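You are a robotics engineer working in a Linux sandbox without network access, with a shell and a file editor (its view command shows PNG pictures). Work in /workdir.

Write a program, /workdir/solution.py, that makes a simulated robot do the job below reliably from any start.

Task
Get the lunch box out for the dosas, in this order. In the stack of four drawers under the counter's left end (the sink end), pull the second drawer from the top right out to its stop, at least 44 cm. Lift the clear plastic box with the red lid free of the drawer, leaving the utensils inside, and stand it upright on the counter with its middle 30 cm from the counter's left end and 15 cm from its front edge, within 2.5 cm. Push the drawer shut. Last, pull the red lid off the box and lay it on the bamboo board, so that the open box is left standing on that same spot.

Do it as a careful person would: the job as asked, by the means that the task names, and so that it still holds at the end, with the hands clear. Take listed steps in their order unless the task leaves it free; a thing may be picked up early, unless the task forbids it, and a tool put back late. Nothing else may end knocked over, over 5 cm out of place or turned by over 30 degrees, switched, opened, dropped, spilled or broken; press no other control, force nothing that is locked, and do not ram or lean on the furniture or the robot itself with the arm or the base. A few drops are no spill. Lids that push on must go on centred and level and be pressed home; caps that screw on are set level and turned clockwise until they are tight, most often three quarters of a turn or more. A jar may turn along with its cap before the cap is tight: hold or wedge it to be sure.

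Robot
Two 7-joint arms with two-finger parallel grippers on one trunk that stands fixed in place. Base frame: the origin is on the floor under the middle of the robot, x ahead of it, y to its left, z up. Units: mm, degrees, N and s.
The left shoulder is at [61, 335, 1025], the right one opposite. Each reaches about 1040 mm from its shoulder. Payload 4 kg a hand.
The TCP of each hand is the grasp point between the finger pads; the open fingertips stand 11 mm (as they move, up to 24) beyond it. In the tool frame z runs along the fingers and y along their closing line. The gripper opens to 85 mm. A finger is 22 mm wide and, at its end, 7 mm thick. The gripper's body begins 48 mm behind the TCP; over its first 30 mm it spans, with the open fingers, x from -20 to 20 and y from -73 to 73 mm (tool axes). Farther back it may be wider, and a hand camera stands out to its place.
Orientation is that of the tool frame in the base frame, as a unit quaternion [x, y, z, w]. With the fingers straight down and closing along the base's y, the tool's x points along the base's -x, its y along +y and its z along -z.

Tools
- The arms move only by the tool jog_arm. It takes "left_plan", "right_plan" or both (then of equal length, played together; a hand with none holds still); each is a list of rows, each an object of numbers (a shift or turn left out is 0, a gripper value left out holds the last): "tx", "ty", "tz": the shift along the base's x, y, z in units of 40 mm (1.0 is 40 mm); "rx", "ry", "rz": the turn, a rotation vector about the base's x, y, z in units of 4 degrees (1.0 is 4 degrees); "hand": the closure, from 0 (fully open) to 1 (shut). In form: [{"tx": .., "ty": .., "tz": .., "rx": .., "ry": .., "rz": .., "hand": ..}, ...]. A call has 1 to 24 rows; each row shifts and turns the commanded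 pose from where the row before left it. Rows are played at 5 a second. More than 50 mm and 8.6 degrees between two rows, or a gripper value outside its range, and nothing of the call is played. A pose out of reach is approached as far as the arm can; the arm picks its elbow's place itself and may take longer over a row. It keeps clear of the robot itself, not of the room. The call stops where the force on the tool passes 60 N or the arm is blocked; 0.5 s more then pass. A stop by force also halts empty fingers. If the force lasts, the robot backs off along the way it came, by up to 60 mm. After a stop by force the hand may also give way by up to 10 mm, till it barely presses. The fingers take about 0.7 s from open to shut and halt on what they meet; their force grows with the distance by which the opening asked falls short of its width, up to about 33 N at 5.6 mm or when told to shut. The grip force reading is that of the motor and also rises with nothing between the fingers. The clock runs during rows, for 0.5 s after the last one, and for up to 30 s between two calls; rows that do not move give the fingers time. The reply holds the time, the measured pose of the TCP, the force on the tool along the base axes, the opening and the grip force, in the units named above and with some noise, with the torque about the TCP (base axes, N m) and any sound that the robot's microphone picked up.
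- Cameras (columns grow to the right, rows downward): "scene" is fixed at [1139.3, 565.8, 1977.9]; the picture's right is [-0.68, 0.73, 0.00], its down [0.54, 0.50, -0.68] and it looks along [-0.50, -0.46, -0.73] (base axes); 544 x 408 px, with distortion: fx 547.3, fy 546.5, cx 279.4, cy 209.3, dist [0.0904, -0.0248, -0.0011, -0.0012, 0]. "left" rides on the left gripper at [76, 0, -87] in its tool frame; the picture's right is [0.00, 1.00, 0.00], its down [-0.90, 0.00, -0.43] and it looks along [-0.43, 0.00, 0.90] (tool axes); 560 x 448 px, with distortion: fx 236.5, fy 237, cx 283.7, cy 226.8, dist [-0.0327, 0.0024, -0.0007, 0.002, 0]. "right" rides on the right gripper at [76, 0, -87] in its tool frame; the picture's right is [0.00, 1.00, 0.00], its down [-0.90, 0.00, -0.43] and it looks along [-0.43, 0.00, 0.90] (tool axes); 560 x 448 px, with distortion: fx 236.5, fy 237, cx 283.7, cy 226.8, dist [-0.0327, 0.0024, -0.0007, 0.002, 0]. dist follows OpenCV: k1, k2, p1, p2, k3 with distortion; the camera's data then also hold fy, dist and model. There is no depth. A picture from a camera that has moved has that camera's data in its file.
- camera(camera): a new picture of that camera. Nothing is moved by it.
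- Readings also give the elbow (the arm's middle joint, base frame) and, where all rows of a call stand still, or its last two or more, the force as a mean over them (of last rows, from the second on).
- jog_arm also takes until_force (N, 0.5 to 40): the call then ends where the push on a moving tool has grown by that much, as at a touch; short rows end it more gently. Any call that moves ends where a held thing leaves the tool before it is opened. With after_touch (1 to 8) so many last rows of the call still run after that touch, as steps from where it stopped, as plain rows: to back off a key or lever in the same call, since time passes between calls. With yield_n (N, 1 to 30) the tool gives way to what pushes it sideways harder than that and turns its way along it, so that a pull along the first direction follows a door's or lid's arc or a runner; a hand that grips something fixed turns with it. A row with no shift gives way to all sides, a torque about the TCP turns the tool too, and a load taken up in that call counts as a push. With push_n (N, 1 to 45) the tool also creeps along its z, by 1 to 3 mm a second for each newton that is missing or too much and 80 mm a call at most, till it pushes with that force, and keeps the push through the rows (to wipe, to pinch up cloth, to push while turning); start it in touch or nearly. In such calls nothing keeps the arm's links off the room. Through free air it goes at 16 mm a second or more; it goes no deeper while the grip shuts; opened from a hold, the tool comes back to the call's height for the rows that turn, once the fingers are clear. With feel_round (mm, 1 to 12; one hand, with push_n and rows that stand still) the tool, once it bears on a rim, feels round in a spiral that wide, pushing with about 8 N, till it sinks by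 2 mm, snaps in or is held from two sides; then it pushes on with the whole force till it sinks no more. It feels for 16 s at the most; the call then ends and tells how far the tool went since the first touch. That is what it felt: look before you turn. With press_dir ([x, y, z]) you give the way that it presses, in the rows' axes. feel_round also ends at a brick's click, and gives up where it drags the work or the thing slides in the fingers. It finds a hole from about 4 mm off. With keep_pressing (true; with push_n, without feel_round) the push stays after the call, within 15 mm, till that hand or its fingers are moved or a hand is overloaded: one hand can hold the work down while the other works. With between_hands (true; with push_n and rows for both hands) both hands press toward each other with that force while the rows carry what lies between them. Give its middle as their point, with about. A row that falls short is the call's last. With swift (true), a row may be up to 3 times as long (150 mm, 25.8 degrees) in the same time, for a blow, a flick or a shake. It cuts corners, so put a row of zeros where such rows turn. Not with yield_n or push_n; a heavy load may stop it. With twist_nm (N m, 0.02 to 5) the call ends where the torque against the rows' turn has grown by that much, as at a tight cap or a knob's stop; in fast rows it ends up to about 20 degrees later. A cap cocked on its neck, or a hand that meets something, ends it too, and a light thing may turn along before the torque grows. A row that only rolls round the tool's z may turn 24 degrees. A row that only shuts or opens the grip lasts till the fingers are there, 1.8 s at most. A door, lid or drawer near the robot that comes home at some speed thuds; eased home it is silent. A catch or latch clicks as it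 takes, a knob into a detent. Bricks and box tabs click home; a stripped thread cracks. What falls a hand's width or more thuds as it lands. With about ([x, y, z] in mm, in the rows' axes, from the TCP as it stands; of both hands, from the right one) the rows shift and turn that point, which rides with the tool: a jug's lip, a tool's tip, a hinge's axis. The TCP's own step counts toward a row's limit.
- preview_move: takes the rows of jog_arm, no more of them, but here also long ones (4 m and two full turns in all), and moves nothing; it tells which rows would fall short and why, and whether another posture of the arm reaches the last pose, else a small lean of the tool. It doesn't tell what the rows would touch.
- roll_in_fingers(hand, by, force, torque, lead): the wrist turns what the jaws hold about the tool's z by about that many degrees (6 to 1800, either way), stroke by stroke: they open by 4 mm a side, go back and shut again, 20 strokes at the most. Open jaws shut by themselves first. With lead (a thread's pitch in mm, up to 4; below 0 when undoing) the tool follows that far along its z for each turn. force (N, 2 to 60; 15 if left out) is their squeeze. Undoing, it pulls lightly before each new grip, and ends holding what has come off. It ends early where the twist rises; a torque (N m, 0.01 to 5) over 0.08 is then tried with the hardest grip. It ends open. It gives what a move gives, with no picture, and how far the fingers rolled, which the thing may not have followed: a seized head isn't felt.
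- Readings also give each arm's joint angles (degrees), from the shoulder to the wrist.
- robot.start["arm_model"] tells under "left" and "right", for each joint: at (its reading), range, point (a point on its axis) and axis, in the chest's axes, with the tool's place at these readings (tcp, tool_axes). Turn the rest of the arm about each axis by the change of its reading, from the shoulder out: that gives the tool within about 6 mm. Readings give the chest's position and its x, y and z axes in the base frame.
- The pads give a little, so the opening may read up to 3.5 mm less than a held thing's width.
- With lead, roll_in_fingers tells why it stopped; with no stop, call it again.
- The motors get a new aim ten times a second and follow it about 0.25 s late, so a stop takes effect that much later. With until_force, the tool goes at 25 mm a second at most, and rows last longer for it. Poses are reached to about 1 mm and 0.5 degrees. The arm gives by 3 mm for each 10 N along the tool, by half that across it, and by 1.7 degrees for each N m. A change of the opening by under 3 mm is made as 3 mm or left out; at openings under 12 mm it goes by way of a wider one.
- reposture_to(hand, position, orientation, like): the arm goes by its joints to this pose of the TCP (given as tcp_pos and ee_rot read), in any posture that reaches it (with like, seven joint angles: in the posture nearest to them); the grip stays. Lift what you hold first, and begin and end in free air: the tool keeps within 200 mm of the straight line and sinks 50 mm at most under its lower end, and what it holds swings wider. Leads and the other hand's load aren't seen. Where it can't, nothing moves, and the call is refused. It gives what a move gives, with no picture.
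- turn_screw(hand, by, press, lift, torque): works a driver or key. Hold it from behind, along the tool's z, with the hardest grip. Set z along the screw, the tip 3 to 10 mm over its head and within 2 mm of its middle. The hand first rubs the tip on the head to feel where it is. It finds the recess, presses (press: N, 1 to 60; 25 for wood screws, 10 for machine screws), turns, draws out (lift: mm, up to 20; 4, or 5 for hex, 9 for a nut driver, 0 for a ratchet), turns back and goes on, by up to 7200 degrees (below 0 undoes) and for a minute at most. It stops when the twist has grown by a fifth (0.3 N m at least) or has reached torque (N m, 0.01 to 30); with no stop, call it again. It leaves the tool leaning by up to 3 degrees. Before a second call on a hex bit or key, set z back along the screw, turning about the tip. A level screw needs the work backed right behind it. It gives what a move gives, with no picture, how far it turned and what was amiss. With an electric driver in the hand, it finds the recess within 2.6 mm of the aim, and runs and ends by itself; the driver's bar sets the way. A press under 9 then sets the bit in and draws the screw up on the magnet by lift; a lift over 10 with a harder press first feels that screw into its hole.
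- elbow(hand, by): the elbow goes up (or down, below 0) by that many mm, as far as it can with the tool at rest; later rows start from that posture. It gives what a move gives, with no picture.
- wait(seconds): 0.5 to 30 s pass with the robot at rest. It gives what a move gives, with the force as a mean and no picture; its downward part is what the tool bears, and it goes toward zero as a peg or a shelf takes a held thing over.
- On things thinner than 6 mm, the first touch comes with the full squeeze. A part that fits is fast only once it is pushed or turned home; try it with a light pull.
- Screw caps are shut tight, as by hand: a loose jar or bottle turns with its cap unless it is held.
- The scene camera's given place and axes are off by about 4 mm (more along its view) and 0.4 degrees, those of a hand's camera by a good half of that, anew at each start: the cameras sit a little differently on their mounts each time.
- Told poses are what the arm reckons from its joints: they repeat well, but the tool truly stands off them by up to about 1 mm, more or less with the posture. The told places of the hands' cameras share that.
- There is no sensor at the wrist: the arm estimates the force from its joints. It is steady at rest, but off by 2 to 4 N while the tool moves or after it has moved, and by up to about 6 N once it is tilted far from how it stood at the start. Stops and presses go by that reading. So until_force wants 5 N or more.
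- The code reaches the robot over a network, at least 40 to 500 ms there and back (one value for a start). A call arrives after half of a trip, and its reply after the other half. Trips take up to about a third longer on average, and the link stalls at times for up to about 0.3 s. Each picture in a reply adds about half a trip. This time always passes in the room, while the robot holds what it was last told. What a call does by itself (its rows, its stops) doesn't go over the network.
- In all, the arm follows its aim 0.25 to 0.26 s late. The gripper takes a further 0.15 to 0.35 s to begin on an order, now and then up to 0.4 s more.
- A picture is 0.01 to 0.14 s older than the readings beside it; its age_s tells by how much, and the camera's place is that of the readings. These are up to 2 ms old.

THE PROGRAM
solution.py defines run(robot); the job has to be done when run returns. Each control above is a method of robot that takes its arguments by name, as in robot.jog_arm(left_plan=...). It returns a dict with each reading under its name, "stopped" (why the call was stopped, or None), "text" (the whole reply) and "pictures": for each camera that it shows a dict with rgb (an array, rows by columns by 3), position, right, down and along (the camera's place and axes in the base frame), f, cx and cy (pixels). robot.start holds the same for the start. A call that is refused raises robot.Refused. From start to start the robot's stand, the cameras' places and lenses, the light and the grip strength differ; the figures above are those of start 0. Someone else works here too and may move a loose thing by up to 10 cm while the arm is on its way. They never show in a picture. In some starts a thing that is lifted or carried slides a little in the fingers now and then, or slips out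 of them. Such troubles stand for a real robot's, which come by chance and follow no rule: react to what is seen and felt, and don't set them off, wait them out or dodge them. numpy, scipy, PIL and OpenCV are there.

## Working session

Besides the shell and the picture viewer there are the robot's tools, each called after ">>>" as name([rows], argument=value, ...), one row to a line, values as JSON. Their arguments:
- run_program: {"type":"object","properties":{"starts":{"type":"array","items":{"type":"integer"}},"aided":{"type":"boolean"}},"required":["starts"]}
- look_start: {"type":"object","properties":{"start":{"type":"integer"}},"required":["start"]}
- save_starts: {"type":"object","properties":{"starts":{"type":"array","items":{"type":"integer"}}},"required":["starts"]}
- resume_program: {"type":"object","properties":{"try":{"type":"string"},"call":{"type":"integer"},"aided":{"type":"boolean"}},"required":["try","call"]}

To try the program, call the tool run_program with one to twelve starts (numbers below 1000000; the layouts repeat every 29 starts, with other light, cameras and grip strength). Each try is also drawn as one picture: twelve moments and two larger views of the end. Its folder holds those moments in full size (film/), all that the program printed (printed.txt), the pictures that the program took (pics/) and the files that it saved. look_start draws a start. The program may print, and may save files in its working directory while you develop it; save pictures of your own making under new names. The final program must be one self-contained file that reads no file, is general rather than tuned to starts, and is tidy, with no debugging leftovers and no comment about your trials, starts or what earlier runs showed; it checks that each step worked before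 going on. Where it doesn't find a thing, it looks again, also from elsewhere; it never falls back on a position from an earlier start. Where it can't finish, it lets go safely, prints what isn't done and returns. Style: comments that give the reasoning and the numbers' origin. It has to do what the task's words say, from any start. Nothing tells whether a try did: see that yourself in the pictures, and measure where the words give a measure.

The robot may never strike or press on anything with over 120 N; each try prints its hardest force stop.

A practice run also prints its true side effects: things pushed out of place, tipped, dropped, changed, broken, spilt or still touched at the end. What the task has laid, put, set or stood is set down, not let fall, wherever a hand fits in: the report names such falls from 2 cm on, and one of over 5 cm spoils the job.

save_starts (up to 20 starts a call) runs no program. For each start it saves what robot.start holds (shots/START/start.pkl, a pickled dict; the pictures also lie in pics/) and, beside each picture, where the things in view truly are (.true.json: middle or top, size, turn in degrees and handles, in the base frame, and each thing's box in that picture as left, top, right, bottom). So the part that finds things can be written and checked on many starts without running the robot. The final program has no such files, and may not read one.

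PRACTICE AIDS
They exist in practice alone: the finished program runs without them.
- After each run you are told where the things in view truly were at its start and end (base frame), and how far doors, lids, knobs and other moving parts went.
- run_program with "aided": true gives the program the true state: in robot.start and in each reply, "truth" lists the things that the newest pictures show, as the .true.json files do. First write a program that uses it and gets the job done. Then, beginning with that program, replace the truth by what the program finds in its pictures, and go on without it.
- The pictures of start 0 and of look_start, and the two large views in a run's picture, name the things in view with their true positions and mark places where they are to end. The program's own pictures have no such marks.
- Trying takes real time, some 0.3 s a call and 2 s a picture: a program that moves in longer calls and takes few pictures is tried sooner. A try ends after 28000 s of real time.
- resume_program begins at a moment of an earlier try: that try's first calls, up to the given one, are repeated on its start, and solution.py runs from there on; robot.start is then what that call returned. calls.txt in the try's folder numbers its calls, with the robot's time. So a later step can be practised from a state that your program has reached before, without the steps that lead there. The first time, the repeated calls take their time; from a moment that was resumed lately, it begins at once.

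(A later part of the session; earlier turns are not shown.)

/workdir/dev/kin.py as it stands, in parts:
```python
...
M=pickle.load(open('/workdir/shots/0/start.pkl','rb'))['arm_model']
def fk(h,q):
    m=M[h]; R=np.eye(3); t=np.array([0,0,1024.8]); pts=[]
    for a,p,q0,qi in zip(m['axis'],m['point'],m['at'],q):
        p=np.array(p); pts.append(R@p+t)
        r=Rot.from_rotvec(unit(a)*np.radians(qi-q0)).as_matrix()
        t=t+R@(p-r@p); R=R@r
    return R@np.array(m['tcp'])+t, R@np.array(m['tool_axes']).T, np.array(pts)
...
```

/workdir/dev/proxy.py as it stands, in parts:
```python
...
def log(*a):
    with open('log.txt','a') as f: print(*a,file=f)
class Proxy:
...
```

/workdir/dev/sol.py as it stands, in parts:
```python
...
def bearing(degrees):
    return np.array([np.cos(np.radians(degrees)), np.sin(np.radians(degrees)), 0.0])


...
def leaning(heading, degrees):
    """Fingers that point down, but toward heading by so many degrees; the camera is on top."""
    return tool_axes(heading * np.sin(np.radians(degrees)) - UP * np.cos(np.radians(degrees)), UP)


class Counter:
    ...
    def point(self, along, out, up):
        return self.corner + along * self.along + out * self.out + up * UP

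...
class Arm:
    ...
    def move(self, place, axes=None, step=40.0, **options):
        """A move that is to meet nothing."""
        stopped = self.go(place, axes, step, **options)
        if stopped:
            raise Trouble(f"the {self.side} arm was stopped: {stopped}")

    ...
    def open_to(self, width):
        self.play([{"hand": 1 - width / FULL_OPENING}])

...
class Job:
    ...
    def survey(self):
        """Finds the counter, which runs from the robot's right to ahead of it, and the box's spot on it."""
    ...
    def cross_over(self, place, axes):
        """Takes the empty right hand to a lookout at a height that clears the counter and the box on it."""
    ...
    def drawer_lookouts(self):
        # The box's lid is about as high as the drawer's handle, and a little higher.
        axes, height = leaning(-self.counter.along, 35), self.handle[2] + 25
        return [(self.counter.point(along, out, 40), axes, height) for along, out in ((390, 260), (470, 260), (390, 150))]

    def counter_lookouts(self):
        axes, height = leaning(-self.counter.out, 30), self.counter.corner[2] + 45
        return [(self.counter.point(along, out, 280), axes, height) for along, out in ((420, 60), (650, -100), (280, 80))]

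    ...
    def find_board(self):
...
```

```bash
cd /workdir; cat dev/proxy.py; cat dev/lg.sh; ls runs | tail -8; cat dev/kin.py
```

```text
# ---- dev only ----
import pickle as _pk
def log(*a):
    with open('log.txt','a') as f: print(*a,file=f)
class Proxy:
    def __init__(s,r):
        s._r=r; s.start=r.start; s.Refused=r.Refused; s.n=0; s.truth={}; s.seen={}; s.take(r.start)
    def take(s,r):
        s.seen={t['name']:t for t in r.get('truth',[])}; s.truth.update(s.seen)
    def __getattr__(s,name):
        fn=getattr(s._r,name)
        def call(**k):
            import inspect
            who='>'.join(f.function+':'+str(f.lineno) for f in inspect.stack()[1:8] if f.function not in('call','move','jog','play','go','look','feel','_call','command','run','<module>','_run') and f.filename.endswith('solution.py'))
            s.n+=1
            try: r=fn(**k)
            except s.Refused as e:
                log(s.n,name,who,'REFUSED',str(e)[:300]); raise
            if name=='camera':
                s.take(r); log(s.n,'camera',k['camera'],who,[(n,t.get('centre',t.get('top')),t.get('yaw'),t.get('tilt'),t.get('now')) for n,t in s.seen.items() if n in('lid','food box') or 'board' in n])
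                if s.seen: _pk.dump(dict(s.truth),open('truth_%03d.pkl'%s.n,'wb'))
            elif name=='preview_move': log(s.n,name,r['text'][:200])
            else:
                hs=[h for h in('left','right') if h+'_plan' in k or k.get('hand')==h] or ['left','right']
                for h in hs:
                    log(s.n,'t%.0f'%r['time'],who,h[0].upper(),r[h+'_tcp_pos'],'F',r[h+'_ft_force'],'w',r[h+'_gripper_width'],'q',[round(x) for x in r[h+'_joint angles']],{a:b for a,b in k.items() if a in('until_force','push_n','yield_n')} or '')
                ex=[l[:170] for l in r['text'].split('\n') if not l.startswith(('left_','right_','chest','time')) and 'joints allow' not in l]
                if ex: log('      !',ex)
            return r
        return call
_run=run
def run(robot):
    global DEV
    DEV=Proxy(robot)
    jobs=[]; init=Job.__init__
    def keep(self,r): init(self,r); jobs.append(self)
    Job.__init__=keep
    _run(DEV)
    if jobs and jobs[0].spot: print('spot',jobs[0].spot.middle[:2].round(0))
#!/bin/bash
# lg.sh run from to
awk -v a=$2 -v b=$3 '{ if ($1+0>0) n=$1+0; if (n>=a && n<=b) print }' runs/$1/log.txt | grep -v ' camera ' | sed -E 's/>[a-z_]+:[0-9]+//g; s/the force on the tool changed.*/touch/; s/ q \[.*\] / /' | cut -c1-${4:-170}
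024_start120
024_start121
024_start122
024_start123
024_start124
024_start125
024_start126
024_start127
import numpy as np,pickle,json
from scipy.spatial.transform import Rotation as Rot
from scipy.optimize import least_squares
EZ=np.array([0,0,1.])
def unit(v):
    v=np.asarray(v,float); return v/np.linalg.norm(v)
def frame(z,x):
    z=unit(z); x=unit(np.asarray(x,float)-np.dot(x,z)*z); return np.c_[x,np.cross(z,x),z]
M=pickle.load(open('/workdir/shots/0/start.pkl','rb'))['arm_model']
def fk(h,q):
    m=M[h]; R=np.eye(3); t=np.array([0,0,1024.8]); pts=[]
    for a,p,q0,qi in zip(m['axis'],m['point'],m['at'],q):
        p=np.array(p); pts.append(R@p+t)
        r=Rot.from_rotvec(unit(a)*np.radians(qi-q0)).as_matrix()
        t=t+R@(p-r@p); R=R@r
    return R@np.array(m['tcp'])+t, R@np.array(m['tool_axes']).T, np.array(pts)
def ik(h,p,R,like,w=0.02):
    rg=np.array(M[h]['range']); like=np.clip(like,rg[:,0]+1.1,rg[:,1]-1.1)
    def f(q):
        a,b,_=fk(h,q); return np.r_[a-p,300*Rot.from_matrix(b@R.T).as_rotvec(),w*(q-like)]
    s=least_squares(f,like,bounds=(rg[:,0]+1,rg[:,1]-1)); return s.x,np.linalg.norm(s.fun[:6])
def cf(s):
    for c in ['left','right','scene']:
        for t in json.load(open(f'/workdir/shots/{s}/pics/000_{c}.true.json'))['things']:
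            if t['name'].startswith('second'):
                H=np.array(t['handles'][0]); n=H-np.array(t['centre']); n[2]=0; n=unit(n); u=np.cross(EZ,n)
                O=H-270*u-3*n; O[2]=0; return O,u,n
```

```bash
cd /workdir; sed -n 312,505p dev/sol.py
```

```text
    """By how many pixels the rays miss the outline of a level lid at pose (x, y, z, bearing)."""
    heading = bearing(pose[3])
    depth = (pose[2] + LID_LAYERS[:, :1] - view.place[2]) / np.minimum(rays[:, 2], -0.05)
    points = (view.place - pose[:3] + depth[..., None] * rays) @ np.column_stack([heading, np.cross(UP, heading)])
    beyond = np.abs(points) - (LID_LAYERS[:, 1:3] - LID_LAYERS[:, 3:])[:, None]
    gaps = np.linalg.norm(np.maximum(beyond, 0), axis=2) + np.minimum(beyond.max(axis=2), 0) - LID_LAYERS[:, 3:]
    return np.min(gaps * view.lens[0, 0] / np.maximum(depth, 30), axis=0)


def lid_in(view, height, expected=None):
    """The lid within 45 mm of this height; its size in the picture gives the distance."""
    fits = []
    for pixels in red_outlines(view):
        if len(pixels) < 30:
            continue
        middle, size, angle = cv2.minAreaRect(view.at_height(pixels, height)[:, :2].astype(np.float32))
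        if min(size) < 55:
            continue
        starts = [[*middle, height, angle], [*middle, height, angle + 90]]
        if expected:
            starts.append([*expected.middle[:2], height, np.degrees(np.arctan2(*expected.heading[1::-1]))])
        play = np.array([100, 100, 45, 45])
        fits += [least_squares(lid_misfit, start, bounds=(start - play, start + play), loss="soft_l1",
                               args=(view, view.rays(pixels))) for start in np.array(starts)]
    best = min(fits, key=lambda fit: fit.cost / len(fit.fun), default=None)
    if best is None or np.percentile(np.abs(best.fun), 70) > 2.5:
        return None
    return Lid(best.x[:3], bearing(best.x[3]))


class Board:
    """The part of the bamboo board that a view shows: the largest patch on the counter that is yellower than granite."""

    def __init__(self, view, counter):
        points = grid(counter.point(0, 0, BOARD_THICKNESS), counter.along, np.arange(0, 1400, 4), counter.out,
                      np.arange(-750, 0, 4))
        colour, seen = view.sample(view.colour[:view.clear_rows], points)
        red, green, blue = np.moveaxis(blurred(colour, 2), 2, 0)
        lid = red - green > 0.35
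        # Bamboo's green over blue lies 0.16 above the granite's, which fills more than a third of the view.
        wood = seen & ~lid & (green - blue > np.percentile((green - blue)[seen & ~lid], 25) + 0.09)
        # The lid may lie across the board; it joins the parts, but counts as none of them.
        joined = largest_patch(ndimage.binary_closing(wood | (seen & lid), iterations=2), 9)
        patch = points[joined & ndimage.binary_opening(wood, iterations=3)]
        self.wood, self.bare = wood, seen & ~lid & ~wood
        self.middle, self.hull = None, None
        if len(patch) > 1000:
            self.hull = cv2.convexHull(patch[:, :2].astype(np.float32))
            places = points[::3, ::3].reshape(-1, 3)
            margins = np.array([self.margin(place) for place in places])
            self.middle = places[margins > 0.9 * margins.max()].mean(axis=0)

    def margin(self, point):
        """How far inside the board's edge a point lies."""
        return -np.inf if self.hull is None else cv2.pointPolygonTest(self.hull, tuple(map(float, point[:2])), True)

    def has_room(self):
        return self.hull is not None and self.margin(self.middle) > LID_ROOM

    def differs(self, other):
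        """Whether one view has wood where the other has none, in a band of 30 mm: more than the camera's error."""
        return ndimage.binary_erosion((self.wood & other.bare) | (self.bare & other.wood), iterations=4).sum() > 20

    def bears(self, lid):
        return min(self.margin(lid.middle + end * 85 * lid.heading) for end in (-1, 1)) > 20


# ---------------------------------------------------------------- the arms

class Arms:
    """The robot and its latest readings."""

    def __init__(self, robot):
        self.robot, self.readings = robot, robot.start

    def command(self, name, **options):
        self.readings = getattr(self.robot, name)(**options)
        return self.readings


class Arm:
    def __init__(self, arms, side):
        self.arms, self.side = arms, side

    @property
    def place(self):
        return np.array(self.arms.readings[self.side + "_tcp_pos"], float)

    @property
    def axes(self):
        return Rotation.from_quat(self.arms.readings[self.side + "_ee_rot"]).as_matrix()

    @property
    def width(self):
        return self.arms.readings[self.side + "_gripper_width"]

    def look(self):
        picture = self.arms.robot.camera(camera=self.side)["pictures"][self.side]
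        return View(picture, self.place + self.axes @ [FINGER_HALF_WIDTH, 0, FINGER_LENGTH])

    def play(self, rows, **options):
        """Plays the rows, 24 to a call, and tells why they were stopped, if they were."""
        for first in range(0, len(rows), 24):
            stopped = self.arms.command("jog_arm", **{self.side + "_plan": rows[first:first + 24]}, **options)["stopped"]
            if stopped and "left the tool" in stopped:
                raise Slip
            if stopped:
                return stopped
        return None

    def go(self, place, axes=None, step=40.0, **options):
        """Goes straight to a pose in rows of at most step mm; the shorter they are, the less they turn."""
        shift = place - self.place
        turn = np.zeros(3) if axes is None else Rotation.from_matrix(axes @ self.axes.T).as_rotvec(degrees=True)
        count = int(max(np.linalg.norm(shift) / step, np.linalg.norm(turn) / min(8.0, step / 4 + 1))) + 1
        row = dict(zip(("tx", "ty", "tz", "rx", "ry", "rz"), (np.append(shift / 40, turn / 4) / count).tolist()))
        return self.play([row] * count, **options)

    def move(self, place, axes=None, step=40.0, **options):
        """A move that is to meet nothing."""
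        stopped = self.go(place, axes, step, **options)
        if stopped:
            raise Trouble(f"the {self.side} arm was stopped: {stopped}")

    def feel(self, place, axes=None, step=3.0, force=5.0):
        """A slow move that ends at a touch; tells whether there was one."""
        return bool(self.go(place, axes, step, until_force=force))

    def swing(self, place, axes, posture):
        """Goes to a pose in free air by the joints, which leaves the elbow the same way round whatever it was."""
        try:
            self.arms.command("reposture_to", hand=self.side, position=place.tolist(),
                              orientation=Rotation.from_matrix(axes).as_quat().tolist(), like=posture)
        except self.arms.robot.Refused:
            self.move(place, axes)

    def open_to(self, width):
        self.play([{"hand": 1 - width / FULL_OPENING}])

    def holds(self, width):
        """Whether the shut jaws have stopped on something this wide; the pads give by up to 3.5 mm."""
        return abs(self.width - width) < 4

    def press_down(self, force, **options):
        self.play([{}] * 8, push_n=force, press_dir=[0, 0, -1], **options)


# ---------------------------------------------------------------- the job

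class Job:
    def __init__(self, robot):
        arms = Arms(robot)
        self.left, self.right = Arm(arms, "left"), Arm(arms, "right")
        self.counter = self.handle = self.shut_place = self.spot = None
        self.carrying = False

    # ---- the counter

    def survey(self):
        """Finds the counter, which runs from the robot's right to ahead of it, and the box's spot on it."""
        left, right = self.left, self.right
        left.move(np.array([420.0, 480.0, 1150.0]))
        right.move(np.append(right.place[:2], 1200.0))
        right.swing(np.array([650.0, -200.0, 1170.0]), leaning(bearing(50), 40), [-20, 30, -45, 70, 10, 55, 20])
        for x, y, heading in ((650, -200, 50), (650, -80, 40), (560, -150, 25), (700, -250, 70)):
            right.move(np.array([x, y, 1170.0]), leaning(bearing(heading), 40))
            rough = rough_counter(right.look(), WORKTOP_HEIGHT)
            if rough is None or not 600 < np.linalg.norm(rough.corner[:2]) < 1200:
                continue
            views = []
            for place in ((390, -70, 210), (250, -50, 180)):
                right.move(rough.point(*place), leaning(-rough.along, 40))
                views.append(right.look())
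            self.counter = exact_counter(views, rough)
            if self.counter:
                break
        else:
            raise Trouble("the counter's left end was not found")
        # At this heading both hands can come at the box's near end, the left one under the right.
        middle = self.counter.point(SPOT_ALONG, -SPOT_DEPTH, LID_ON_BOX)
        self.spot = Lid(middle, turned(level(middle - RIGHT_SHOULDER), -30))
        right.move(self.counter.point(470, 80, 230))

    # ---- the drawer

    def find_handle(self):
        counter = self.counter
        for along, out in ((250, 200), (285, 230), (215, 180)):
            views = []
            for up, dip in ((-100, 35), (-220, 25)):
                self.left.move(counter.point(along, out, up), counter.facing(dip, 10))
                views.append(self.left.look())
            handle = second_handle(views, counter)
            if handle is not None:
```

```bash
cd /workdir; grep -E ' R ' runs/024_start125/log.txt | sed -E 's/ F \[[^]]*\]//' | cut -c1-200 | head -70
```

```text
2 t5 survey:474 R [454.2, -298.9, 1199.5] w 85.1 q [-38, 30, -86, 63, 33, 111, 146] 
3 t12 swing:443>survey:475 R [650.1, -200.0, 1169.9] w 85.1 q [-36, 32, -62, 70, 6, 59, 36] 
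4 t12 survey:477 R [650.0, -200.0, 1169.9] w 85.1 q [-36, 32, -62, 70, 6, 59, 36] 
6 t14 survey:483 R [637.6, -206.2, 1110.3] w 85.1 q [-38, 26, -58, 87, 5, 42, 26] 
8 t16 survey:483 R [734.0, -102.8, 1080.3] w 85.1 q [-11, 38, -43, 69, 16, 43, 14] 
10 t21 survey:493 R [479.9, -144.3, 1129.5] w 85.1 q [-68, -11, -66, 107, -45, 51, 59] 
25 t56 open_to:449>find_lid:591>stand_box:665 R [480.0, -144.2, 1129.7] w 33.9 q [-68, -11, -66, 107, -45, 51, 59] 
26 t59 cross_over:608>find_lid:596>stand_box:665 R [428.4, 43.9, 1051.6] w 33.9 q [-75, -29, -93, 106, -54, 46, 41] 
27 t61 cross_over:610>find_lid:596>stand_box:665 R [427.3, 44.8, 940.4] w 33.9 q [-87, -33, -112, 117, -76, 31, 64] 
29 t63 lid_from_above:586>find_lid:598>stand_box:665 R [443.7, 129.8, 808.8] w 33.9 q [-96, -54, -125, 105, -89, 33, 61] 
31 t64 take_rim:624>stand_box:672 R [569.8, 177.2, 765.4] w 33.9 q [-112, -70, -122, 69, -71, 52, 35] 
33 t66 take_rim:629>stand_box:672 R [567.6, 176.1, 727.8] w 33.9 q [-112, -73, -124, 70, -74, 48, 38] 
34 t69 take_rim:630>stand_box:672 R [568.1, 176.8, 706.1] w 33.9 q [-113, -74, -126, 70, -75, 46, 38] {'until_force': 5.0}
35 t70 take_rim:633>stand_box:672 R [567.8, 176.4, 707.0] w 33.9 q [-113, -74, -126, 70, -75, 46, 39] 
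36 t71 open_to:449>take_rim:634>stand_box:672 R [567.9, 176.5, 707.3] w 12.2 q [-113, -74, -126, 70, -75, 46, 39] 
37 t73 carry:647>stand_box:676 R [568.6, 176.1, 736.5] w 12.2 q [-112, -72, -124, 70, -73, 48, 36] 
38 t74 carry:647>stand_box:679 R [567.0, 176.1, 835.7] w 12.2 q [-111, -64, -119, 68, -66, 57, 32] 
39 t77 carry:647>stand_box:680 R [587.3, 2.7, 1030.2] w 12.2 q [-118, -43, -111, 74, -55, 72, 44] 
40 t80 carry:647>set_down:653>stand_box:681 R [747.6, -253.1, 1020.0] w 12.2 q [-145, -57, -100, 54, -57, 80, -1] 
41 t84 set_down:654>stand_box:681 R [747.0, -253.4, 991.0] w 12.2 q [-144, -58, -102, 58, -57, 76, 0] {'until_force': 5.0}
42 t85 open_to:449>leave_rim:641>set_down:656>stand_box:681 R [747.0, -253.4, 991.0] w 33.9 q [-144, -58, -102, 58, -57, 76, 0] 
43 t86 leave_rim:643>set_down:656>stand_box:681 R [747.0, -253.5, 1041.0] w 33.6 q [-146, -56, -101, 50, -55, 82, -3] 
44 t87 open_to:449>find_lid:591>stand_box:665 R [746.9, -253.9, 1041.1] w 33.9 q [-146, -56, -101, 50, -55, 82, -3] 
45 t89 lid_from_above:586>find_lid:592>stand_box:665 R [644.0, -168.8, 1094.1] w 33.9 q [-118, -49, -88, 71, -48, 73, -5] 
55 t105 cross_over:607>find_board:752>lay_lid:760 R [643.7, -169.2, 1181.4] w 33.9 q [-124, -44, -88, 56, -45, 86, -10] 
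56 t107 cross_over:608>find_board:752>lay_lid:760 R [494.0, -367.0, 1180.3] w 33.9 q [-105, -45, -60, 92, -33, 71, -12] 
61 t117 open_to:449>find_lid:591>stand_box:665>open_box:731>lay_lid:764 R [494.0, -367.0, 1180.3] w 33.9 q [-105, -45, -60, 91, -32, 71, -12] 
62 t119 lid_from_above:586>find_lid:592>stand_box:665 R [645.0, -170.0, 1093.2] w 33.9 q [-118, -48, -91, 72, -45, 71, -7] 
64 t121 take_rim:624>open_box:733>lay_lid:764 R [702.3, -235.5, 1051.0] w 33.9 q [-138, -51, -101, 60, -50, 79, -2] 
66 t123 take_rim:629>open_box:733>lay_lid:764 R [702.5, -236.9, 1009.8] w 33.9 q [-137, -53, -102, 66, -52, 74, 0] 
67 t126 take_rim:630>open_box:733>lay_lid:764 R [702.3, -236.7, 989.2] w 33.9 q [-136, -54, -102, 69, -53, 71, 2] {'until_force': 5.0}
68 t127 take_rim:633>open_box:733>lay_lid:764 R [703.3, -237.8, 990.1] w 33.9 q [-137, -54, -102, 68, -53, 71, 2] 
69 t130 open_to:449>take_rim:634>open_box:733>lay_lid:764 R [702.8, -237.2, 990.7] w 12.2 q [-137, -54, -102, 68, -53, 71, 2] 
75 t143 peel:718>open_box:737>lay_lid:764 R [702.7, -237.7, 1005.6] w 12.2 q [-137, -54, -102, 67, -53, 73, 1] 
76 t144 peel:720>open_box:737>lay_lid:764 R [702.7, -237.2, 1026.7] w 12.2 q [-137, -52, -101, 64, -52, 76, 0] 
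81 t155 carry:647>lay_lid:772 R [507.6, -389.2, 1022.3] w 12.2 q [-124, -34, -86, 105, -43, 60, 23] 
82 t158 carry:647>lay_lid:774 R [393.4, -587.7, 1105.6] w 12.2 q [-143, -16, -81, 99, -29, 65, 36] 
84 t160 carry:647>set_down:653>lay_lid:779 R [524.3, -665.1, 1024.8] w 12.2 q [-175, -49, -90, 86, -66, 79, 52] 
85 t161 set_down:654>lay_lid:779 R [528.1, -665.7, 1021.2] w 12.2 q [-176, -50, -89, 85, -68, 80, 53] {'until_force': 5.0}
86 t163 set_down:654>lay_lid:779 R [532.3, -666.2, 1014.1] w 12.2 q [-175, -49, -91, 86, -67, 77, 53] {'until_force': 5.0}
87 t166 let_go:800 R [532.6, -666.9, 967.3] w 12.2 q [-176, -53, -93, 91, -71, 74, 57] {'until_force': 5.0}
88 t167 open_to:449>let_go:802 R [532.6, -666.9, 967.1] w 33.9 q [-176, -53, -93, 91, -71, 74, 57] 
89 t171 let_go:803 R [510.6, -652.4, 1031.9] w 33.9 q [-172, -47, -88, 89, -65, 78, 54] {'until_force': 10}
```

```bash
cd /workdir; for r in runs/02[34]_*; do echo $r; grep -E ' R ' $r/log.txt | grep -E 'survey:(475|483|493)|cross_over:6(08|10)>find_lid' | sed -E 's/ F \[[^]]*\]//; s/t[0-9]+ [^ ]* R//; s/ w [0-9.]+//' | head -6 | awk '{printf "%s |", $0} END{print ""}' | sed -E 's/\.[0-9]//g; s/, /,/g' ; done
```

```text
runs/023_start101

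runs/023_start104

runs/023_start110

runs/024_start116
3  [650,-199,1169] q [-36,32,-62,70,6,59,36]  |6  [621,-199,1109] q [-40,24,-58,91,4,40,26]  |8  [718,-97,1080] q [-10,36,-42,72,16,41,12]  |10  [466,-136,1127] q [-60,-13,-60,109,-44,50,56]  |26  [417,53,1048] q [-72,-30,-93,105,-52,45,36]  |27  [416,53,939] q [-84,-33,-113,117,-74,29,58]  |
runs/024_start117
3  [650,-199,1169] q [-36,32,-61,70,5,60,36]  |6  [609,-94,1110] q [-24,24,-55,88,9,39,17]  |8  [696,17,1080] q [2,38,-40,68,20,42,6]  |10  [440,-52,1127] q [-33,-6,-57,108,-27,39,34]  |26  [372,131,1046] q [25,20,-48,100,46,40,-52]  |27  [373,131,937] q [38,26,-31,111,68,26,-77]  |
runs/024_start118
3  [650,-200,1169] q [-36,32,-62,70,5,59,36]  |6  [638,-86,1109] q [-20,29,-53,81,10,43,20]  |8  [719,29,1080] q [4,43,-41,60,19,47,12]  |10  [482,-34,1123] q [-28,8,-63,102,-4,36,18]  |26  [405,147,1043] q [31,22,-36,96,36,37,-38]  |27  [406,147,935] q [43,28,-20,106,52,19,-56]  |
runs/024_start119
3  [650,-200,1170] q [-36,32,-62,70,5,59,36]  |6  [651,-85,1109] q [-20,32,-54,78,10,45,24]  |8  [727,34,1079] q [4,45,-43,56,20,49,15]  |10  [491,-41,1126] q [-32,11,-66,100,-4,37,21]  |26  [409,137,1046] q [28,21,-37,96,33,36,-32]  |27  [408,137,936] q [41,27,-20,108,49,17,-50]  |
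runs/024_start120
3  [649,-200,1169] q [-36,32,-62,70,6,59,36]  |6  [616,-19,1109] q [-12,30,-53,80,11,43,19]  |8  [685,102,1081] q [11,44,-42,57,21,48,11]  |10  [454,20,1127] q [-18,10,-61,99,1,36,12]  |26  [360,195,1047] q [38,24,-36,92,37,39,-39]  |27  [361,194,939] q [47,30,-23,103,53,22,-57]  |
runs/024_start121
3  [650,-199,1169] q [-36,32,-61,70,5,59,36]  |6  [617,-75,1110] q [-22,28,-56,83,10,43,22]  |8  [693,43,1079] q [4,41,-43,63,19,45,12]  |10  [449,-39,1129] q [-48,1,-75,104,-21,40,35]  |26  [368,139,1049] q [32,18,-37,99,35,37,-39]  |27  [369,140,940] q [46,24,-20,111,55,19,-62]  |
runs/024_start122
3  [649,-199,1170] q [-36,31,-61,70,5,59,36]  |6  [678,-111,1109] q [-21,35,-54,73,12,48,24]  |8  [755,6,1080] q [2,47,-43,52,19,51,17]  |10  [496,-79,1128] q [-45,10,-73,101,-8,38,28]  |26  [422,102,1048] q [21,18,-40,100,32,35,-31]  |27  [421,103,940] q [35,25,-23,111,51,16,-53]  |
runs/024_start123
3  [650,-200,1169] q [-36,31,-61,70,5,59,36]  |6  [618,-24,1110] q [-13,30,-53,80,12,42,18]  |8  [690,96,1080] q [11,44,-40,57,21,48,10]  |10  [458,16,1127] q [-16,9,-58,99,1,36,12]  |26  [368,191,1048] q [38,23,-35,92,37,39,-39]  |27  [368,191,938] q [47,30,-22,103,53,22,-58]  |
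runs/024_start124
3  [649,-200,1169] q [-36,32,-62,70,6,60,36]  |6  [631,-46,1109] q [-16,31,-53,80,11,43,20]  |8  [703,75,1078] q [8,45,-43,57,22,48,11]  |10  [465,-17,1130] q [-31,9,-68,101,-4,37,20]  |26  [374,156,1048] q [30,21,-40,97,35,37,-36]  |27  [375,156,939] q [43,26,-23,108,52,19,-55]  |
runs/024_start125
3  [650,-200,1169] q [-36,32,-62,70,6,59,36]  |6  [637,-206,1110] q [-38,26,-58,87,5,42,26]  |8  [734,-102,1080] q [-11,38,-43,69,16,43,14]  |10  [479,-144,1129] q [-68,-11,-66,107,-45,51,59]  |26  [428,43,1051] q [-75,-29,-93,106,-54,46,41]  |27  [427,44,940] q [-87,-33,-112,117,-76,31,64]  |
runs/024_start126
3  [650,-199,1170] q [-36,32,-61,70,5,59,36]  |6  [672,-87,1109] q [-17,34,-52,75,13,45,20]  |8  [753,25,1081] q [5,47,-41,50,20,51,14]  |10  [511,-37,1124] q [-24,13,-60,98,2,37,15]  |26  [437,143,1044] q [30,23,-34,93,34,37,-33]  |27  [436,143,935] q [41,29,-18,104,47,18,-50]  |
runs/024_start127
3  [650,-200,1169] q [-36,32,-62,70,6,59,35]  |6  [613,-83,1109] q [-24,28,-57,85,8,42,24]  |8  [687,37,1080] q [3,40,-43,66,18,44,12]  |10  [443,-45,1128] q [-51,-3,-73,106,-31,42,44]  |26  [360,133,1049] q [26,18,-46,101,39,38,-43]  |27  [359,134,939] q [41,24,-27,112,62,21,-68]  |
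```

```bash
cd /workdir; cat > dev/ikt.py <<'E'
import sys; sys.path.insert(0,'dev')
from kin import *
import sol
p=np.array([650,-200,1170.]); R=sol.leaning(sol.bearing(50),40)
for q3 in (-60,-40,-20,0,15):
    like=np.array([q3*0.55,25,q3,70,30,60,0.])
    rg=np.array(M['right']['range'])
    def f(q):
        a,b,_=fk('right',q); return np.r_[a-p,300*Rot.from_matrix(b@R.T).as_rotvec(),5*(q[2]-q3)]
    s=least_squares(f,like); print(s.x.round(0), fk('right',s.x)[2][3].round(0))
E
python3 dev/ikt.py
for r in runs/024_start12[0167] runs/024_start117; do echo $r; grep -E ' R ' $r/log.txt | sed -E 's/ F \[[^]]*\]//; s/t[0-9]+ //; s/:[0-9]+//g; s/ w [0-9.]+//; s/\.[0-9]//g; s/, /,/g' | grep -E 'find_board|lay_lid R' | grep -vE 'open_to|take_rim|peel' | cut -c1-120; done
```

```text
[-36.  31. -60.  70.   4.  59.  37.] [ 228. -460. 1388.]
[-27.  25. -40.  70. -12.  60.  47.] [ 214. -416. 1407.]
[-16.  22. -20.  71. -24.  62.  55.] [ 209. -377. 1415.]
[ -3.  21.   0.  71. -34.  65.  61.] [ 208. -343. 1418.]
[  7.  21.  15.  72. -41.  68.  65.] [ 210. -318. 1418.]
runs/024_start120
55 cross_over>find_board>lay_lid R [618,22,1176] q [32,36,-24,42,38,85,-50] 
56 cross_over>find_board>lay_lid R [515,-192,1179] q [30,12,-14,82,43,82,-86] 
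81 carry>lay_lid R [531,-221,1019] q [-3,15,-28,101,24,50,-43] 
82 carry>lay_lid R [459,-464,1102] q [-34,0,-12,101,-4,58,11] 
84 carry>set_down>lay_lid R [654,-505,996] q [-26,31,-14,80,8,49,-1] 
85 set_down>lay_lid R [654,-505,967] q [-26,32,-14,83,8,44,-2] {'until_force': 5}
87 leave_rim>set_down>lay_lid R [654,-506,1017] q [-26,30,-14,77,8,52,-1] 
89 lid_from_above>find_lid>lay_lid R [585,-447,1069] q [-25,12,-16,97,6,41,-5] 
91 cross_over>find_board>lay_lid R [586,-447,1178] q [-25,10,-15,79,4,61,-2] 
92 cross_over>find_board>lay_lid R [515,-192,1178] q [45,11,5,83,39,79,-83] 
runs/024_start121
55 cross_over>find_board>lay_lid R [614,-45,1179] q [25,30,-25,52,36,82,-52] 
56 cross_over>find_board>lay_lid R [498,-255,1180] q [22,6,-16,89,42,79,-85] 
81 carry>lay_lid R [515,-280,1021] q [-10,11,-27,105,21,47,-41] 
82 carry>lay_lid R [431,-506,1104] q [-37,-1,-8,101,-5,59,12] 
84 carry>set_down>lay_lid R [618,-571,998] q [-31,29,-10,82,5,47,2] 
85 set_down>lay_lid R [619,-570,967] q [-30,30,-10,85,6,43,1] {'until_force': 5}
87 leave_rim>set_down>lay_lid R [619,-570,1016] q [-30,28,-10,80,5,51,2] 
89 lid_from_above>find_lid>lay_lid R [558,-504,1072] q [-29,11,-12,98,3,42,-2] 
91 cross_over>find_board>lay_lid R [559,-504,1178] q [-29,9,-11,80,2,61,-1] 
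92 cross_over>find_board>lay_lid R [497,-255,1180] q [16,7,-22,89,43,80,-86] 
runs/024_start126
55 cross_over>find_board>lay_lid R [675,-49,1174] q [27,38,-19,37,34,86,-47] 
56 cross_over>find_board>lay_lid R [551,-257,1175] q [25,13,-8,81,41,78,-82] 
81 carry>lay_lid R [567,-284,1016] q [-7,17,-23,97,22,49,-40] 
82 carry>lay_lid R [470,-515,1098] q [-38,4,-13,97,-2,58,8] 
84 carry>set_down>lay_lid R [660,-579,993] q [-31,35,-13,73,8,51,0] 
85 set_down>lay_lid R [661,-579,967] q [-31,36,-13,76,8,46,0] {'until_force': 5}
87 leave_rim>set_down>lay_lid R [661,-578,1016] q [-31,34,-13,70,7,55,0] 
89 lid_from_above>find_lid>lay_lid R [601,-514,1065] q [-29,17,-13,91,7,43,-6] 
91 cross_over>find_board>lay_lid R [600,-513,1174] q [-28,15,-13,73,5,62,-3] 
92 cross_over>find_board>lay_lid R [550,-257,1175] q [33,13,2,82,40,77,-82] 
runs/024_start127
55 cross_over>find_board>lay_lid R [606,-46,1179] q [21,30,-34,54,42,83,-56] 
56 cross_over>find_board>lay_lid R [493,-260,1178] q [11,6,-27,90,43,79,-85] 
81 carry>lay_lid R [510,-284,1020] q [-21,12,-40,106,25,48,-44] 
82 carry>lay_lid R [428,-507,1102] q [-50,-2,-20,102,-5,58,12] 
84 carry>set_down>lay_lid R [616,-573,998] q [-38,30,-21,82,13,48,-4] 
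85 set_down>lay_lid R [616,-573,967] q [-37,31,-20,86,14,43,-5] {'until_force': 5}
87 leave_rim>set_down>lay_lid R [616,-572,1016] q [-38,29,-21,80,12,51,-4] 
89 lid_from_above>find_lid>lay_lid R [556,-506,1071] q [-39,12,-23,97,8,42,-6] 
91 cross_over>find_board>lay_lid R [556,-507,1179] q [-39,10,-23,80,5,62,-3] 
92 cross_over>find_board>lay_lid R [492,-260,1178] q [5,6,-34,90,44,80,-86] 
runs/024_start117
55 cross_over>find_board>lay_lid R [602,-74,1176] q [16,28,-37,58,42,82,-58] 
56 cross_over>find_board>lay_lid R [471,-273,1177] q [9,5,-30,91,43,82,-90] 
81 carry>lay_lid R [479,-306,1018] q [-27,7,-41,111,21,46,-42] 
82 carry>lay_lid R [377,-522,1101] q [-47,-7,-11,107,-7,59,15] 
84 carry>set_down>lay_lid R [562,-603,994] q [-40,25,-15,90,7,44,0] 
85 set_down>lay_lid R [560,-603,967] q [-40,26,-14,94,7,39,0] {'until_force': 5}
87 leave_rim>set_down>lay_lid R [560,-603,1017] q [-40,23,-15,88,6,48,1] 
89 lid_from_above>find_lid>lay_lid R [506,-532,1068] q [-40,6,-16,104,3,40,-2] 
91 cross_over>find_board>lay_lid R [507,-533,1176] q [-39,4,-16,86,1,60,0] 
92 cross_over>find_board>lay_lid R [471,-273,1177] q [-6,6,-48,91,45,84,-92] 
```

```bash
cd /workdir; cp dev/sol.py dev/sol_v1.py
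python3 - <<'E'
s=open('dev/sol.py').read()
s=s.replace("[-20, 30, -45, 70, 10, 55, 20]","[-3, 21, 0, 71, -34, 65, 61]")
s=s.replace("right.move(self.counter.point(470, 80, 230))","right.move(self.counter.point(400, -70, 210))")
open('dev/sol.py','w').write(s)
E
cat > dev/e1.py <<'E'

def run(robot):
    global DEV
    DEV=Proxy(robot)
    job=Job(DEV); job.survey()
    c=job.counter; job.handle=c.point(258,3,-247)
    job.right.open_to(34)
    job.cross_over(*job.drawer_lookouts()[0][:2])
    job.cross_over(c.point(300,0,200),leaning(job.spot.heading,30))
    job.find_board()
    for l in job.counter_lookouts(): job.cross_over(*l[:2])
    for l in job.drawer_lookouts(): job.cross_over(*l[:2])
    job.find_board()
E
cat dev/sol.py dev/proxy.py dev/e1.py > solution.py
```

```text
(no output)
```

>>> run_program(starts=[125,116,110,120])

```text
start 125: the program ran to its end; ended at 59 s after 32 calls; force stops 0; side effects: none; picture: runs/025_start125/film.png
truly, at the start (base frame, mm): second left drawer unit drawer middle [848.0, -259.0, 636.0], slid to 0.0 (shut 0.0, open 475.0); counter front strip top [206.0, -643.0, 900.0], turned -140.0 degrees; water jug middle [852.0, -421.0, 972.0], turned 60.0 degrees
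truly, at the end (base frame, mm): second left drawer unit drawer middle [848.0, -259.0, 636.0], slid to 0.0 (shut 0.0, open 475.0); counter front strip top [206.0, -643.0, 900.0], turned -140.0 degrees; water jug middle [852.0, -421.0, 972.0], turned 60.0 degrees; bamboo board middle [624.0, -685.0, 909.0], turned -140.0 degrees
truly, parts that move: second left drawer unit drawer slides from 0 (shut) to 475 (open) mm: 0 at the start, 0 to 0 on the way, 0 at the end; kitchen scale tare button slides from 0 (shut) to 2 (open) mm: -0 at the start, -0 to -0 on the way, -0 at the end; top left drawer unit drawer slides from 0 (shut) to 475 (open) mm: 0 at the start, 0 to 0 on the way, 0 at the end

start 116: the program ran to its end; ended at 67 s after 32 calls; force stops 0; side effects: none; picture: runs/025_start116/film.png
truly, at the start (base frame, mm): second left drawer unit drawer middle [829.0, -261.0, 636.0], slid to 0.0 (shut 0.0, open 475.0); counter front strip top [178.0, -631.0, 900.0], turned -142.0 degrees
truly, at the end (base frame, mm): second left drawer unit drawer middle [829.0, -261.0, 636.0], slid to 0.0 (shut 0.0, open 475.0); counter front strip top [178.0, -631.0, 900.0], turned -142.0 degrees; water jug middle [829.0, -423.0, 972.0], turned 58.0 degrees; bamboo board middle [595.0, -682.0, 909.0], turned -142.0 degrees
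truly, parts that move: second left drawer unit drawer slides from 0 (shut) to 475 (open) mm: 0 at the start, 0 to 0 on the way, 0 at the end; kitchen scale tare button slides from 0 (shut) to 2 (open) mm: -0 at the start, -0 to -0 on the way, -0 at the end; top left drawer unit drawer slides from 0 (shut) to 475 (open) mm: 0 at the start, 0 to 0 on the way, 0 at the end

start 110: the program ran to its end; ended at 60 s after 32 calls; force stops 0; side effects: none; picture: runs/025_start110/film.png
truly, at the start (base frame, mm): second left drawer unit drawer middle [824.0, -171.0, 636.0], slid to 0.0 (shut 0.0, open 475.0); counter front strip top [214.0, -603.0, 900.0], turned -136.0 degrees
truly, at the end (base frame, mm): second left drawer unit drawer middle [824.0, -171.0, 636.0], slid to 0.0 (shut 0.0, open 475.0); counter front strip top [214.0, -603.0, 900.0], turned -136.0 degrees; water jug middle [841.0, -332.0, 972.0], turned 64.0 degrees; bamboo board middle [634.0, -612.0, 909.0], turned -136.0 degrees
truly, parts that move: second left drawer unit drawer slides from 0 (shut) to 475 (open) mm: 0 at the start, 0 to 0 on the way, 0 at the end; kitchen scale tare button slides from 0 (shut) to 2 (open) mm: -0 at the start, -0 to -0 on the way, -0 at the end; top left drawer unit drawer slides from 0 (shut) to 475 (open) mm: 0 at the start, 0 to 0 on the way, 0 at the end

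start 120: the program ran to its end; ended at 65 s after 32 calls; force stops 0; side effects: none; picture: runs/025_start120/film.png
truly, at the start (base frame, mm): second left drawer unit drawer middle [838.0, -13.0, 636.0], slid to 0.0 (shut 0.0, open 475.0); counter front strip top [293.0, -526.0, 900.0], turned -128.0 degrees
truly, at the end (base frame, mm): second left drawer unit drawer middle [838.0, -13.0, 636.0], slid to 0.0 (shut 0.0, open 475.0); counter front strip top [293.0, -526.0, 900.0], turned -128.0 degrees; water jug middle [876.0, -170.0, 972.0], turned 72.0 degrees; bamboo board middle [710.0, -476.0, 909.0], turned -128.0 degrees
truly, parts that move: second left drawer unit drawer slides from 0 (shut) to 475 (open) mm: 0 at the start, 0 to 0 on the way, 0 at the end; kitchen scale tare button slides from 0 (shut) to 2 (open) mm: -0 at the start, -0 to -0 on the way, -0 at the end; top left drawer unit drawer slides from 0 (shut) to 475 (open) mm: 0 at the start, 0 to 0 on the way, 0 at the end
```

```bash
cd /workdir; cat > dev/rq.sh <<'E'
#!/bin/bash
# rq.sh run side : postures
grep -E " ${2:-R} " runs/$1/log.txt | sed -E 's/ F \[[^]]*\]//; s/t[0-9]+ //; s/:[0-9]+//g; s/ w [0-9.]+//; s/\.[0-9]//g; s/, /,/g; s/>[a-z_>]+//' | cut -c1-100
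E
chmod +x dev/rq.sh; paste <(dev/rq.sh 025_start125) <(dev/rq.sh 025_start116 | sed 's/.* q //') <(dev/rq.sh 025_start110 | sed 's/.* q //') <(dev/rq.sh 025_start120| sed 's/.* q //')
```

```text
2 survey R [454,-298,1200] q [-38,30,-86,63,33,111,146] 	[29,0,0,78,0,102,151] 	[-22,14,-56,68,12,104,149] 	[21,23,-19,50,8,108,143] 
3 swing R [650,-200,1170] q [-3,21,0,71,-34,66,61] 	[-2,21,2,72,-35,66,62] 	[-4,21,-1,72,-34,65,61] 	[-4,21,-1,71,-34,65,61] 
4 survey R [650,-200,1169] q [-3,21,-1,72,-34,65,62] 	[-2,21,1,71,-35,66,62] 	[-3,21,-1,71,-34,66,61] 	[-3,21,-1,71,-34,66,60] 
6 survey R [636,-206,1110] q [0,16,0,89,-34,48,57] 	[3,14,2,92,-34,45,55] 	[7,16,-2,89,-30,44,51] 	[16,21,-5,82,-27,45,47] 
8 survey R [733,-103,1079] q [12,32,2,70,-27,45,42] 	[15,30,4,73,-27,43,40] 	[20,32,1,69,-23,44,36] 	[29,38,1,59,-22,48,34] 
10 survey R [629,-216,1110] q [-3,16,-1,90,-34,48,57] 	[-1,13,0,93,-34,47,57] 	[5,14,-2,92,-32,45,54] 	[16,22,-4,81,-27,45,47] 
11 open_to R [629,-216,1110] q [-3,16,-1,90,-34,48,57] 	[-1,13,0,93,-34,47,57] 	[5,14,-2,92,-32,45,54] 	[17,22,-4,81,-27,45,46] 
12 cross_over R [428,44,1050] q [44,9,-5,106,12,30,-18] 	[55,9,5,107,13,30,-22] 	[56,11,-2,104,17,31,-26] 	[71,19,10,93,6,33,-14] 
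13 cross_over R [428,44,939] q [52,19,5,118,23,9,-30] 	[60,19,12,119,20,9,-31] 	[64,20,8,116,28,10,-39] 	[71,27,10,104,7,15,-17] 
14 cross_over R [428,44,1101] q [42,7,-8,100,10,40,-15] 	[52,7,2,100,11,39,-19] 	[52,9,-6,97,14,40,-22] 	[69,18,8,87,6,42,-13] 
15 cross_over R [663,-99,1098] q [39,32,15,61,15,68,-51] 	[44,31,21,64,12,67,-50] 	[47,32,15,61,15,68,-52] 	[56,44,26,41,2,75,-43] 
16 cross_over R [662,-98,1180] q [38,34,15,44,13,83,-46] 	[42,32,21,48,10,81,-45] 	[45,34,14,44,14,83,-46] 	[50,50,25,10,0,98,-40] 
17 cross_over R [494,-366,1180] q [44,1,24,94,39,73,-78] 	[53,0,30,95,40,76,-82] 	[54,2,24,93,39,77,-83] 	[75,13,44,84,30,74,-76] 
19 cross_over R [532,-128,1180] q [51,26,20,56,21,96,-81] 	[56,26,26,58,19,95,-82] 	[58,28,20,54,21,98,-84] 	[66,42,37,31,6,106,-75] 
20 cross_over R [456,-398,1179] q [37,-2,26,92,28,77,-64] 	[47,-5,31,94,31,80,-70] 	[47,-3,25,92,30,80,-71] 	[68,6,41,84,23,78,-68] 
21 cross_over R [612,-58,1180] q [42,52,21,6,15,118,-72] 	[46,51,38,10,0,116,-74] 	[50,51,30,8,7,118,-74] 	[55,52,35,6,2,117,-71] 
22 cross_over R [427,45,1050] q [47,9,-2,106,12,30,-18] 	[66,9,18,108,9,30,-18] 	[69,11,13,104,9,31,-19] 	[71,19,11,94,4,33,-13] 
23 cross_over R [428,44,940] q [53,19,6,118,20,9,-28] 	[65,19,17,119,8,8,-20] 	[69,21,15,116,11,10,-23] 	[71,28,11,104,5,14,-15] 
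24 cross_over R [428,44,1049] q [45,9,-4,107,12,30,-18] 	[65,9,16,107,8,30,-18] 	[68,11,12,104,9,31,-19] 	[72,20,12,93,3,33,-12] 
25 cross_over R [368,-5,1050] q [46,-1,-5,118,12,29,-20] 	[70,-1,14,118,21,31,-32] 	[73,1,12,116,19,30,-31] 	[78,9,14,107,10,30,-20] 
26 cross_over R [366,-6,940] q [64,10,15,132,37,5,-46] 	[76,10,24,131,42,7,-56] 	[82,13,25,129,34,7,-48] 	[79,20,17,118,13,9,-26] 
27 cross_over R [366,-6,1050] q [48,-1,-2,118,13,30,-20] 	[64,-1,9,118,20,31,-32] 	[73,1,12,116,19,30,-31] 	[77,9,12,107,11,30,-21] 
28 cross_over R [499,-40,1049] q [34,9,4,107,-12,30,18] 	[46,8,15,109,-12,29,15] 	[47,10,7,106,-7,30,9] 	[55,18,9,95,-9,32,10] 
29 cross_over R [497,-39,940] q [28,19,-4,118,-24,9,31] 	[34,18,1,120,-26,8,31] 	[40,20,0,117,-13,8,16] 	[50,26,3,105,-12,14,14] 
30 cross_over R [497,-39,1178] q [38,4,8,88,-7,53,12] 	[48,3,16,89,-6,52,8] 	[46,6,7,86,-4,53,5] 	[55,15,8,75,-5,56,6] 
31 cross_over R [494,-368,1180] q [29,2,9,93,39,74,-78] 	[36,0,13,95,40,76,-82] 	[40,2,9,93,40,77,-83] 	[66,11,31,84,33,76,-79] 
```

```bash
cd /workdir; sed -n '/^82 /,/^89 /p' runs/024_start125/log.txt | cut -c1-330; cat runs/024_start125/printed.txt; grep -h '!' runs/02[345]_*/log.txt | sed -E 's/[0-9.]+/N/g' | cut -c1-150 | sort | uniq -c | sort -rn | head -20
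```

```text
82 t158 carry:647>lay_lid:774 R [393.4, -587.7, 1105.6] F [1.4, 1.3, -0.1] w 12.2 q [-143, -16, -81, 99, -29, 65, 36] 
83 camera right lay_lid:775 []
84 t160 carry:647>set_down:653>lay_lid:779 R [524.3, -665.1, 1024.8] F [-1.1, 1.3, 1.0] w 12.2 q [-175, -49, -90, 86, -66, 79, 52] 
      ! ['right hand out of reach, approached as far as the arm can: row 8 (row 8: joint 1 at its end (1 is at the shoulder); short by 10.0 mm and 0.0 degrees)']
85 t161 set_down:654>lay_lid:779 R [528.1, -665.7, 1021.2] F [0.0, 1.7, 0.8] w 12.2 q [-176, -50, -89, 85, -68, 80, 53] {'until_force': 5.0}
      ! ['right hand out of reach, approached as far as the arm can: row 3 (row 3: joint 1 at its end (1 is at the shoulder); short by 4.0 mm and 0.0 degrees)']
86 t163 set_down:654>lay_lid:779 R [532.3, -666.2, 1014.1] F [1.0, 0.5, -0.1] w 12.2 q [-175, -49, -91, 86, -67, 77, 53] {'until_force': 5.0}
      ! ['right hand out of reach, approached as far as the arm can: row 4 (row 4: joint 1 at its end (1 is at the shoulder); short by 4.0 mm and 0.0 degrees)']
87 t166 let_go:800 R [532.6, -666.9, 967.3] F [0.5, 0.5, 2.2] w 12.2 q [-176, -53, -93, 91, -71, 74, 57] {'until_force': 5.0}
      ! ["stopped in row 12 (right hand): the force on the tool changed by as much as was asked; the commanded pose now lies on the row's line, as far along as the tool got"]
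88 t167 open_to:449>let_go:802 R [532.6, -666.9, 967.1] F [1.2, 0.5, 1.1] w 33.9 q [-176, -53, -93, 91, -71, 74, 57] 
89 t171 let_go:803 R [510.6, -652.4, 1031.9] F [0.4, -0.1, -2.1] w 33.9 q [-172, -47, -88, 89, -65, 78, 54] {'until_force': 10}
Stopped: nothing took the load where it was to be set down. Not done: pull the lid off and lay it on the board.
spot [ 761. -212.]
     60       ! ["stopped in row N (right hand): the force on the tool changed by as much as was asked; the commanded pose now lies on the row's line, as far 
     16       ! ["stopped in row N (left hand): the force on the tool changed by as much as was asked; the commanded pose now lies on the row's line, as far a
     15       ! ['heard: pop']
     14       ! ['heard: click', "stopped in row N (left hand): the force on the tool changed by as much as was asked; the commanded pose now lies on the row'
      7       ! ['right hand out of reach, approached as far as the arm can: row N (row N: joint N at its end (N is at the shoulder); short by N mm and N degr
      1       ! ['heard: click']
```

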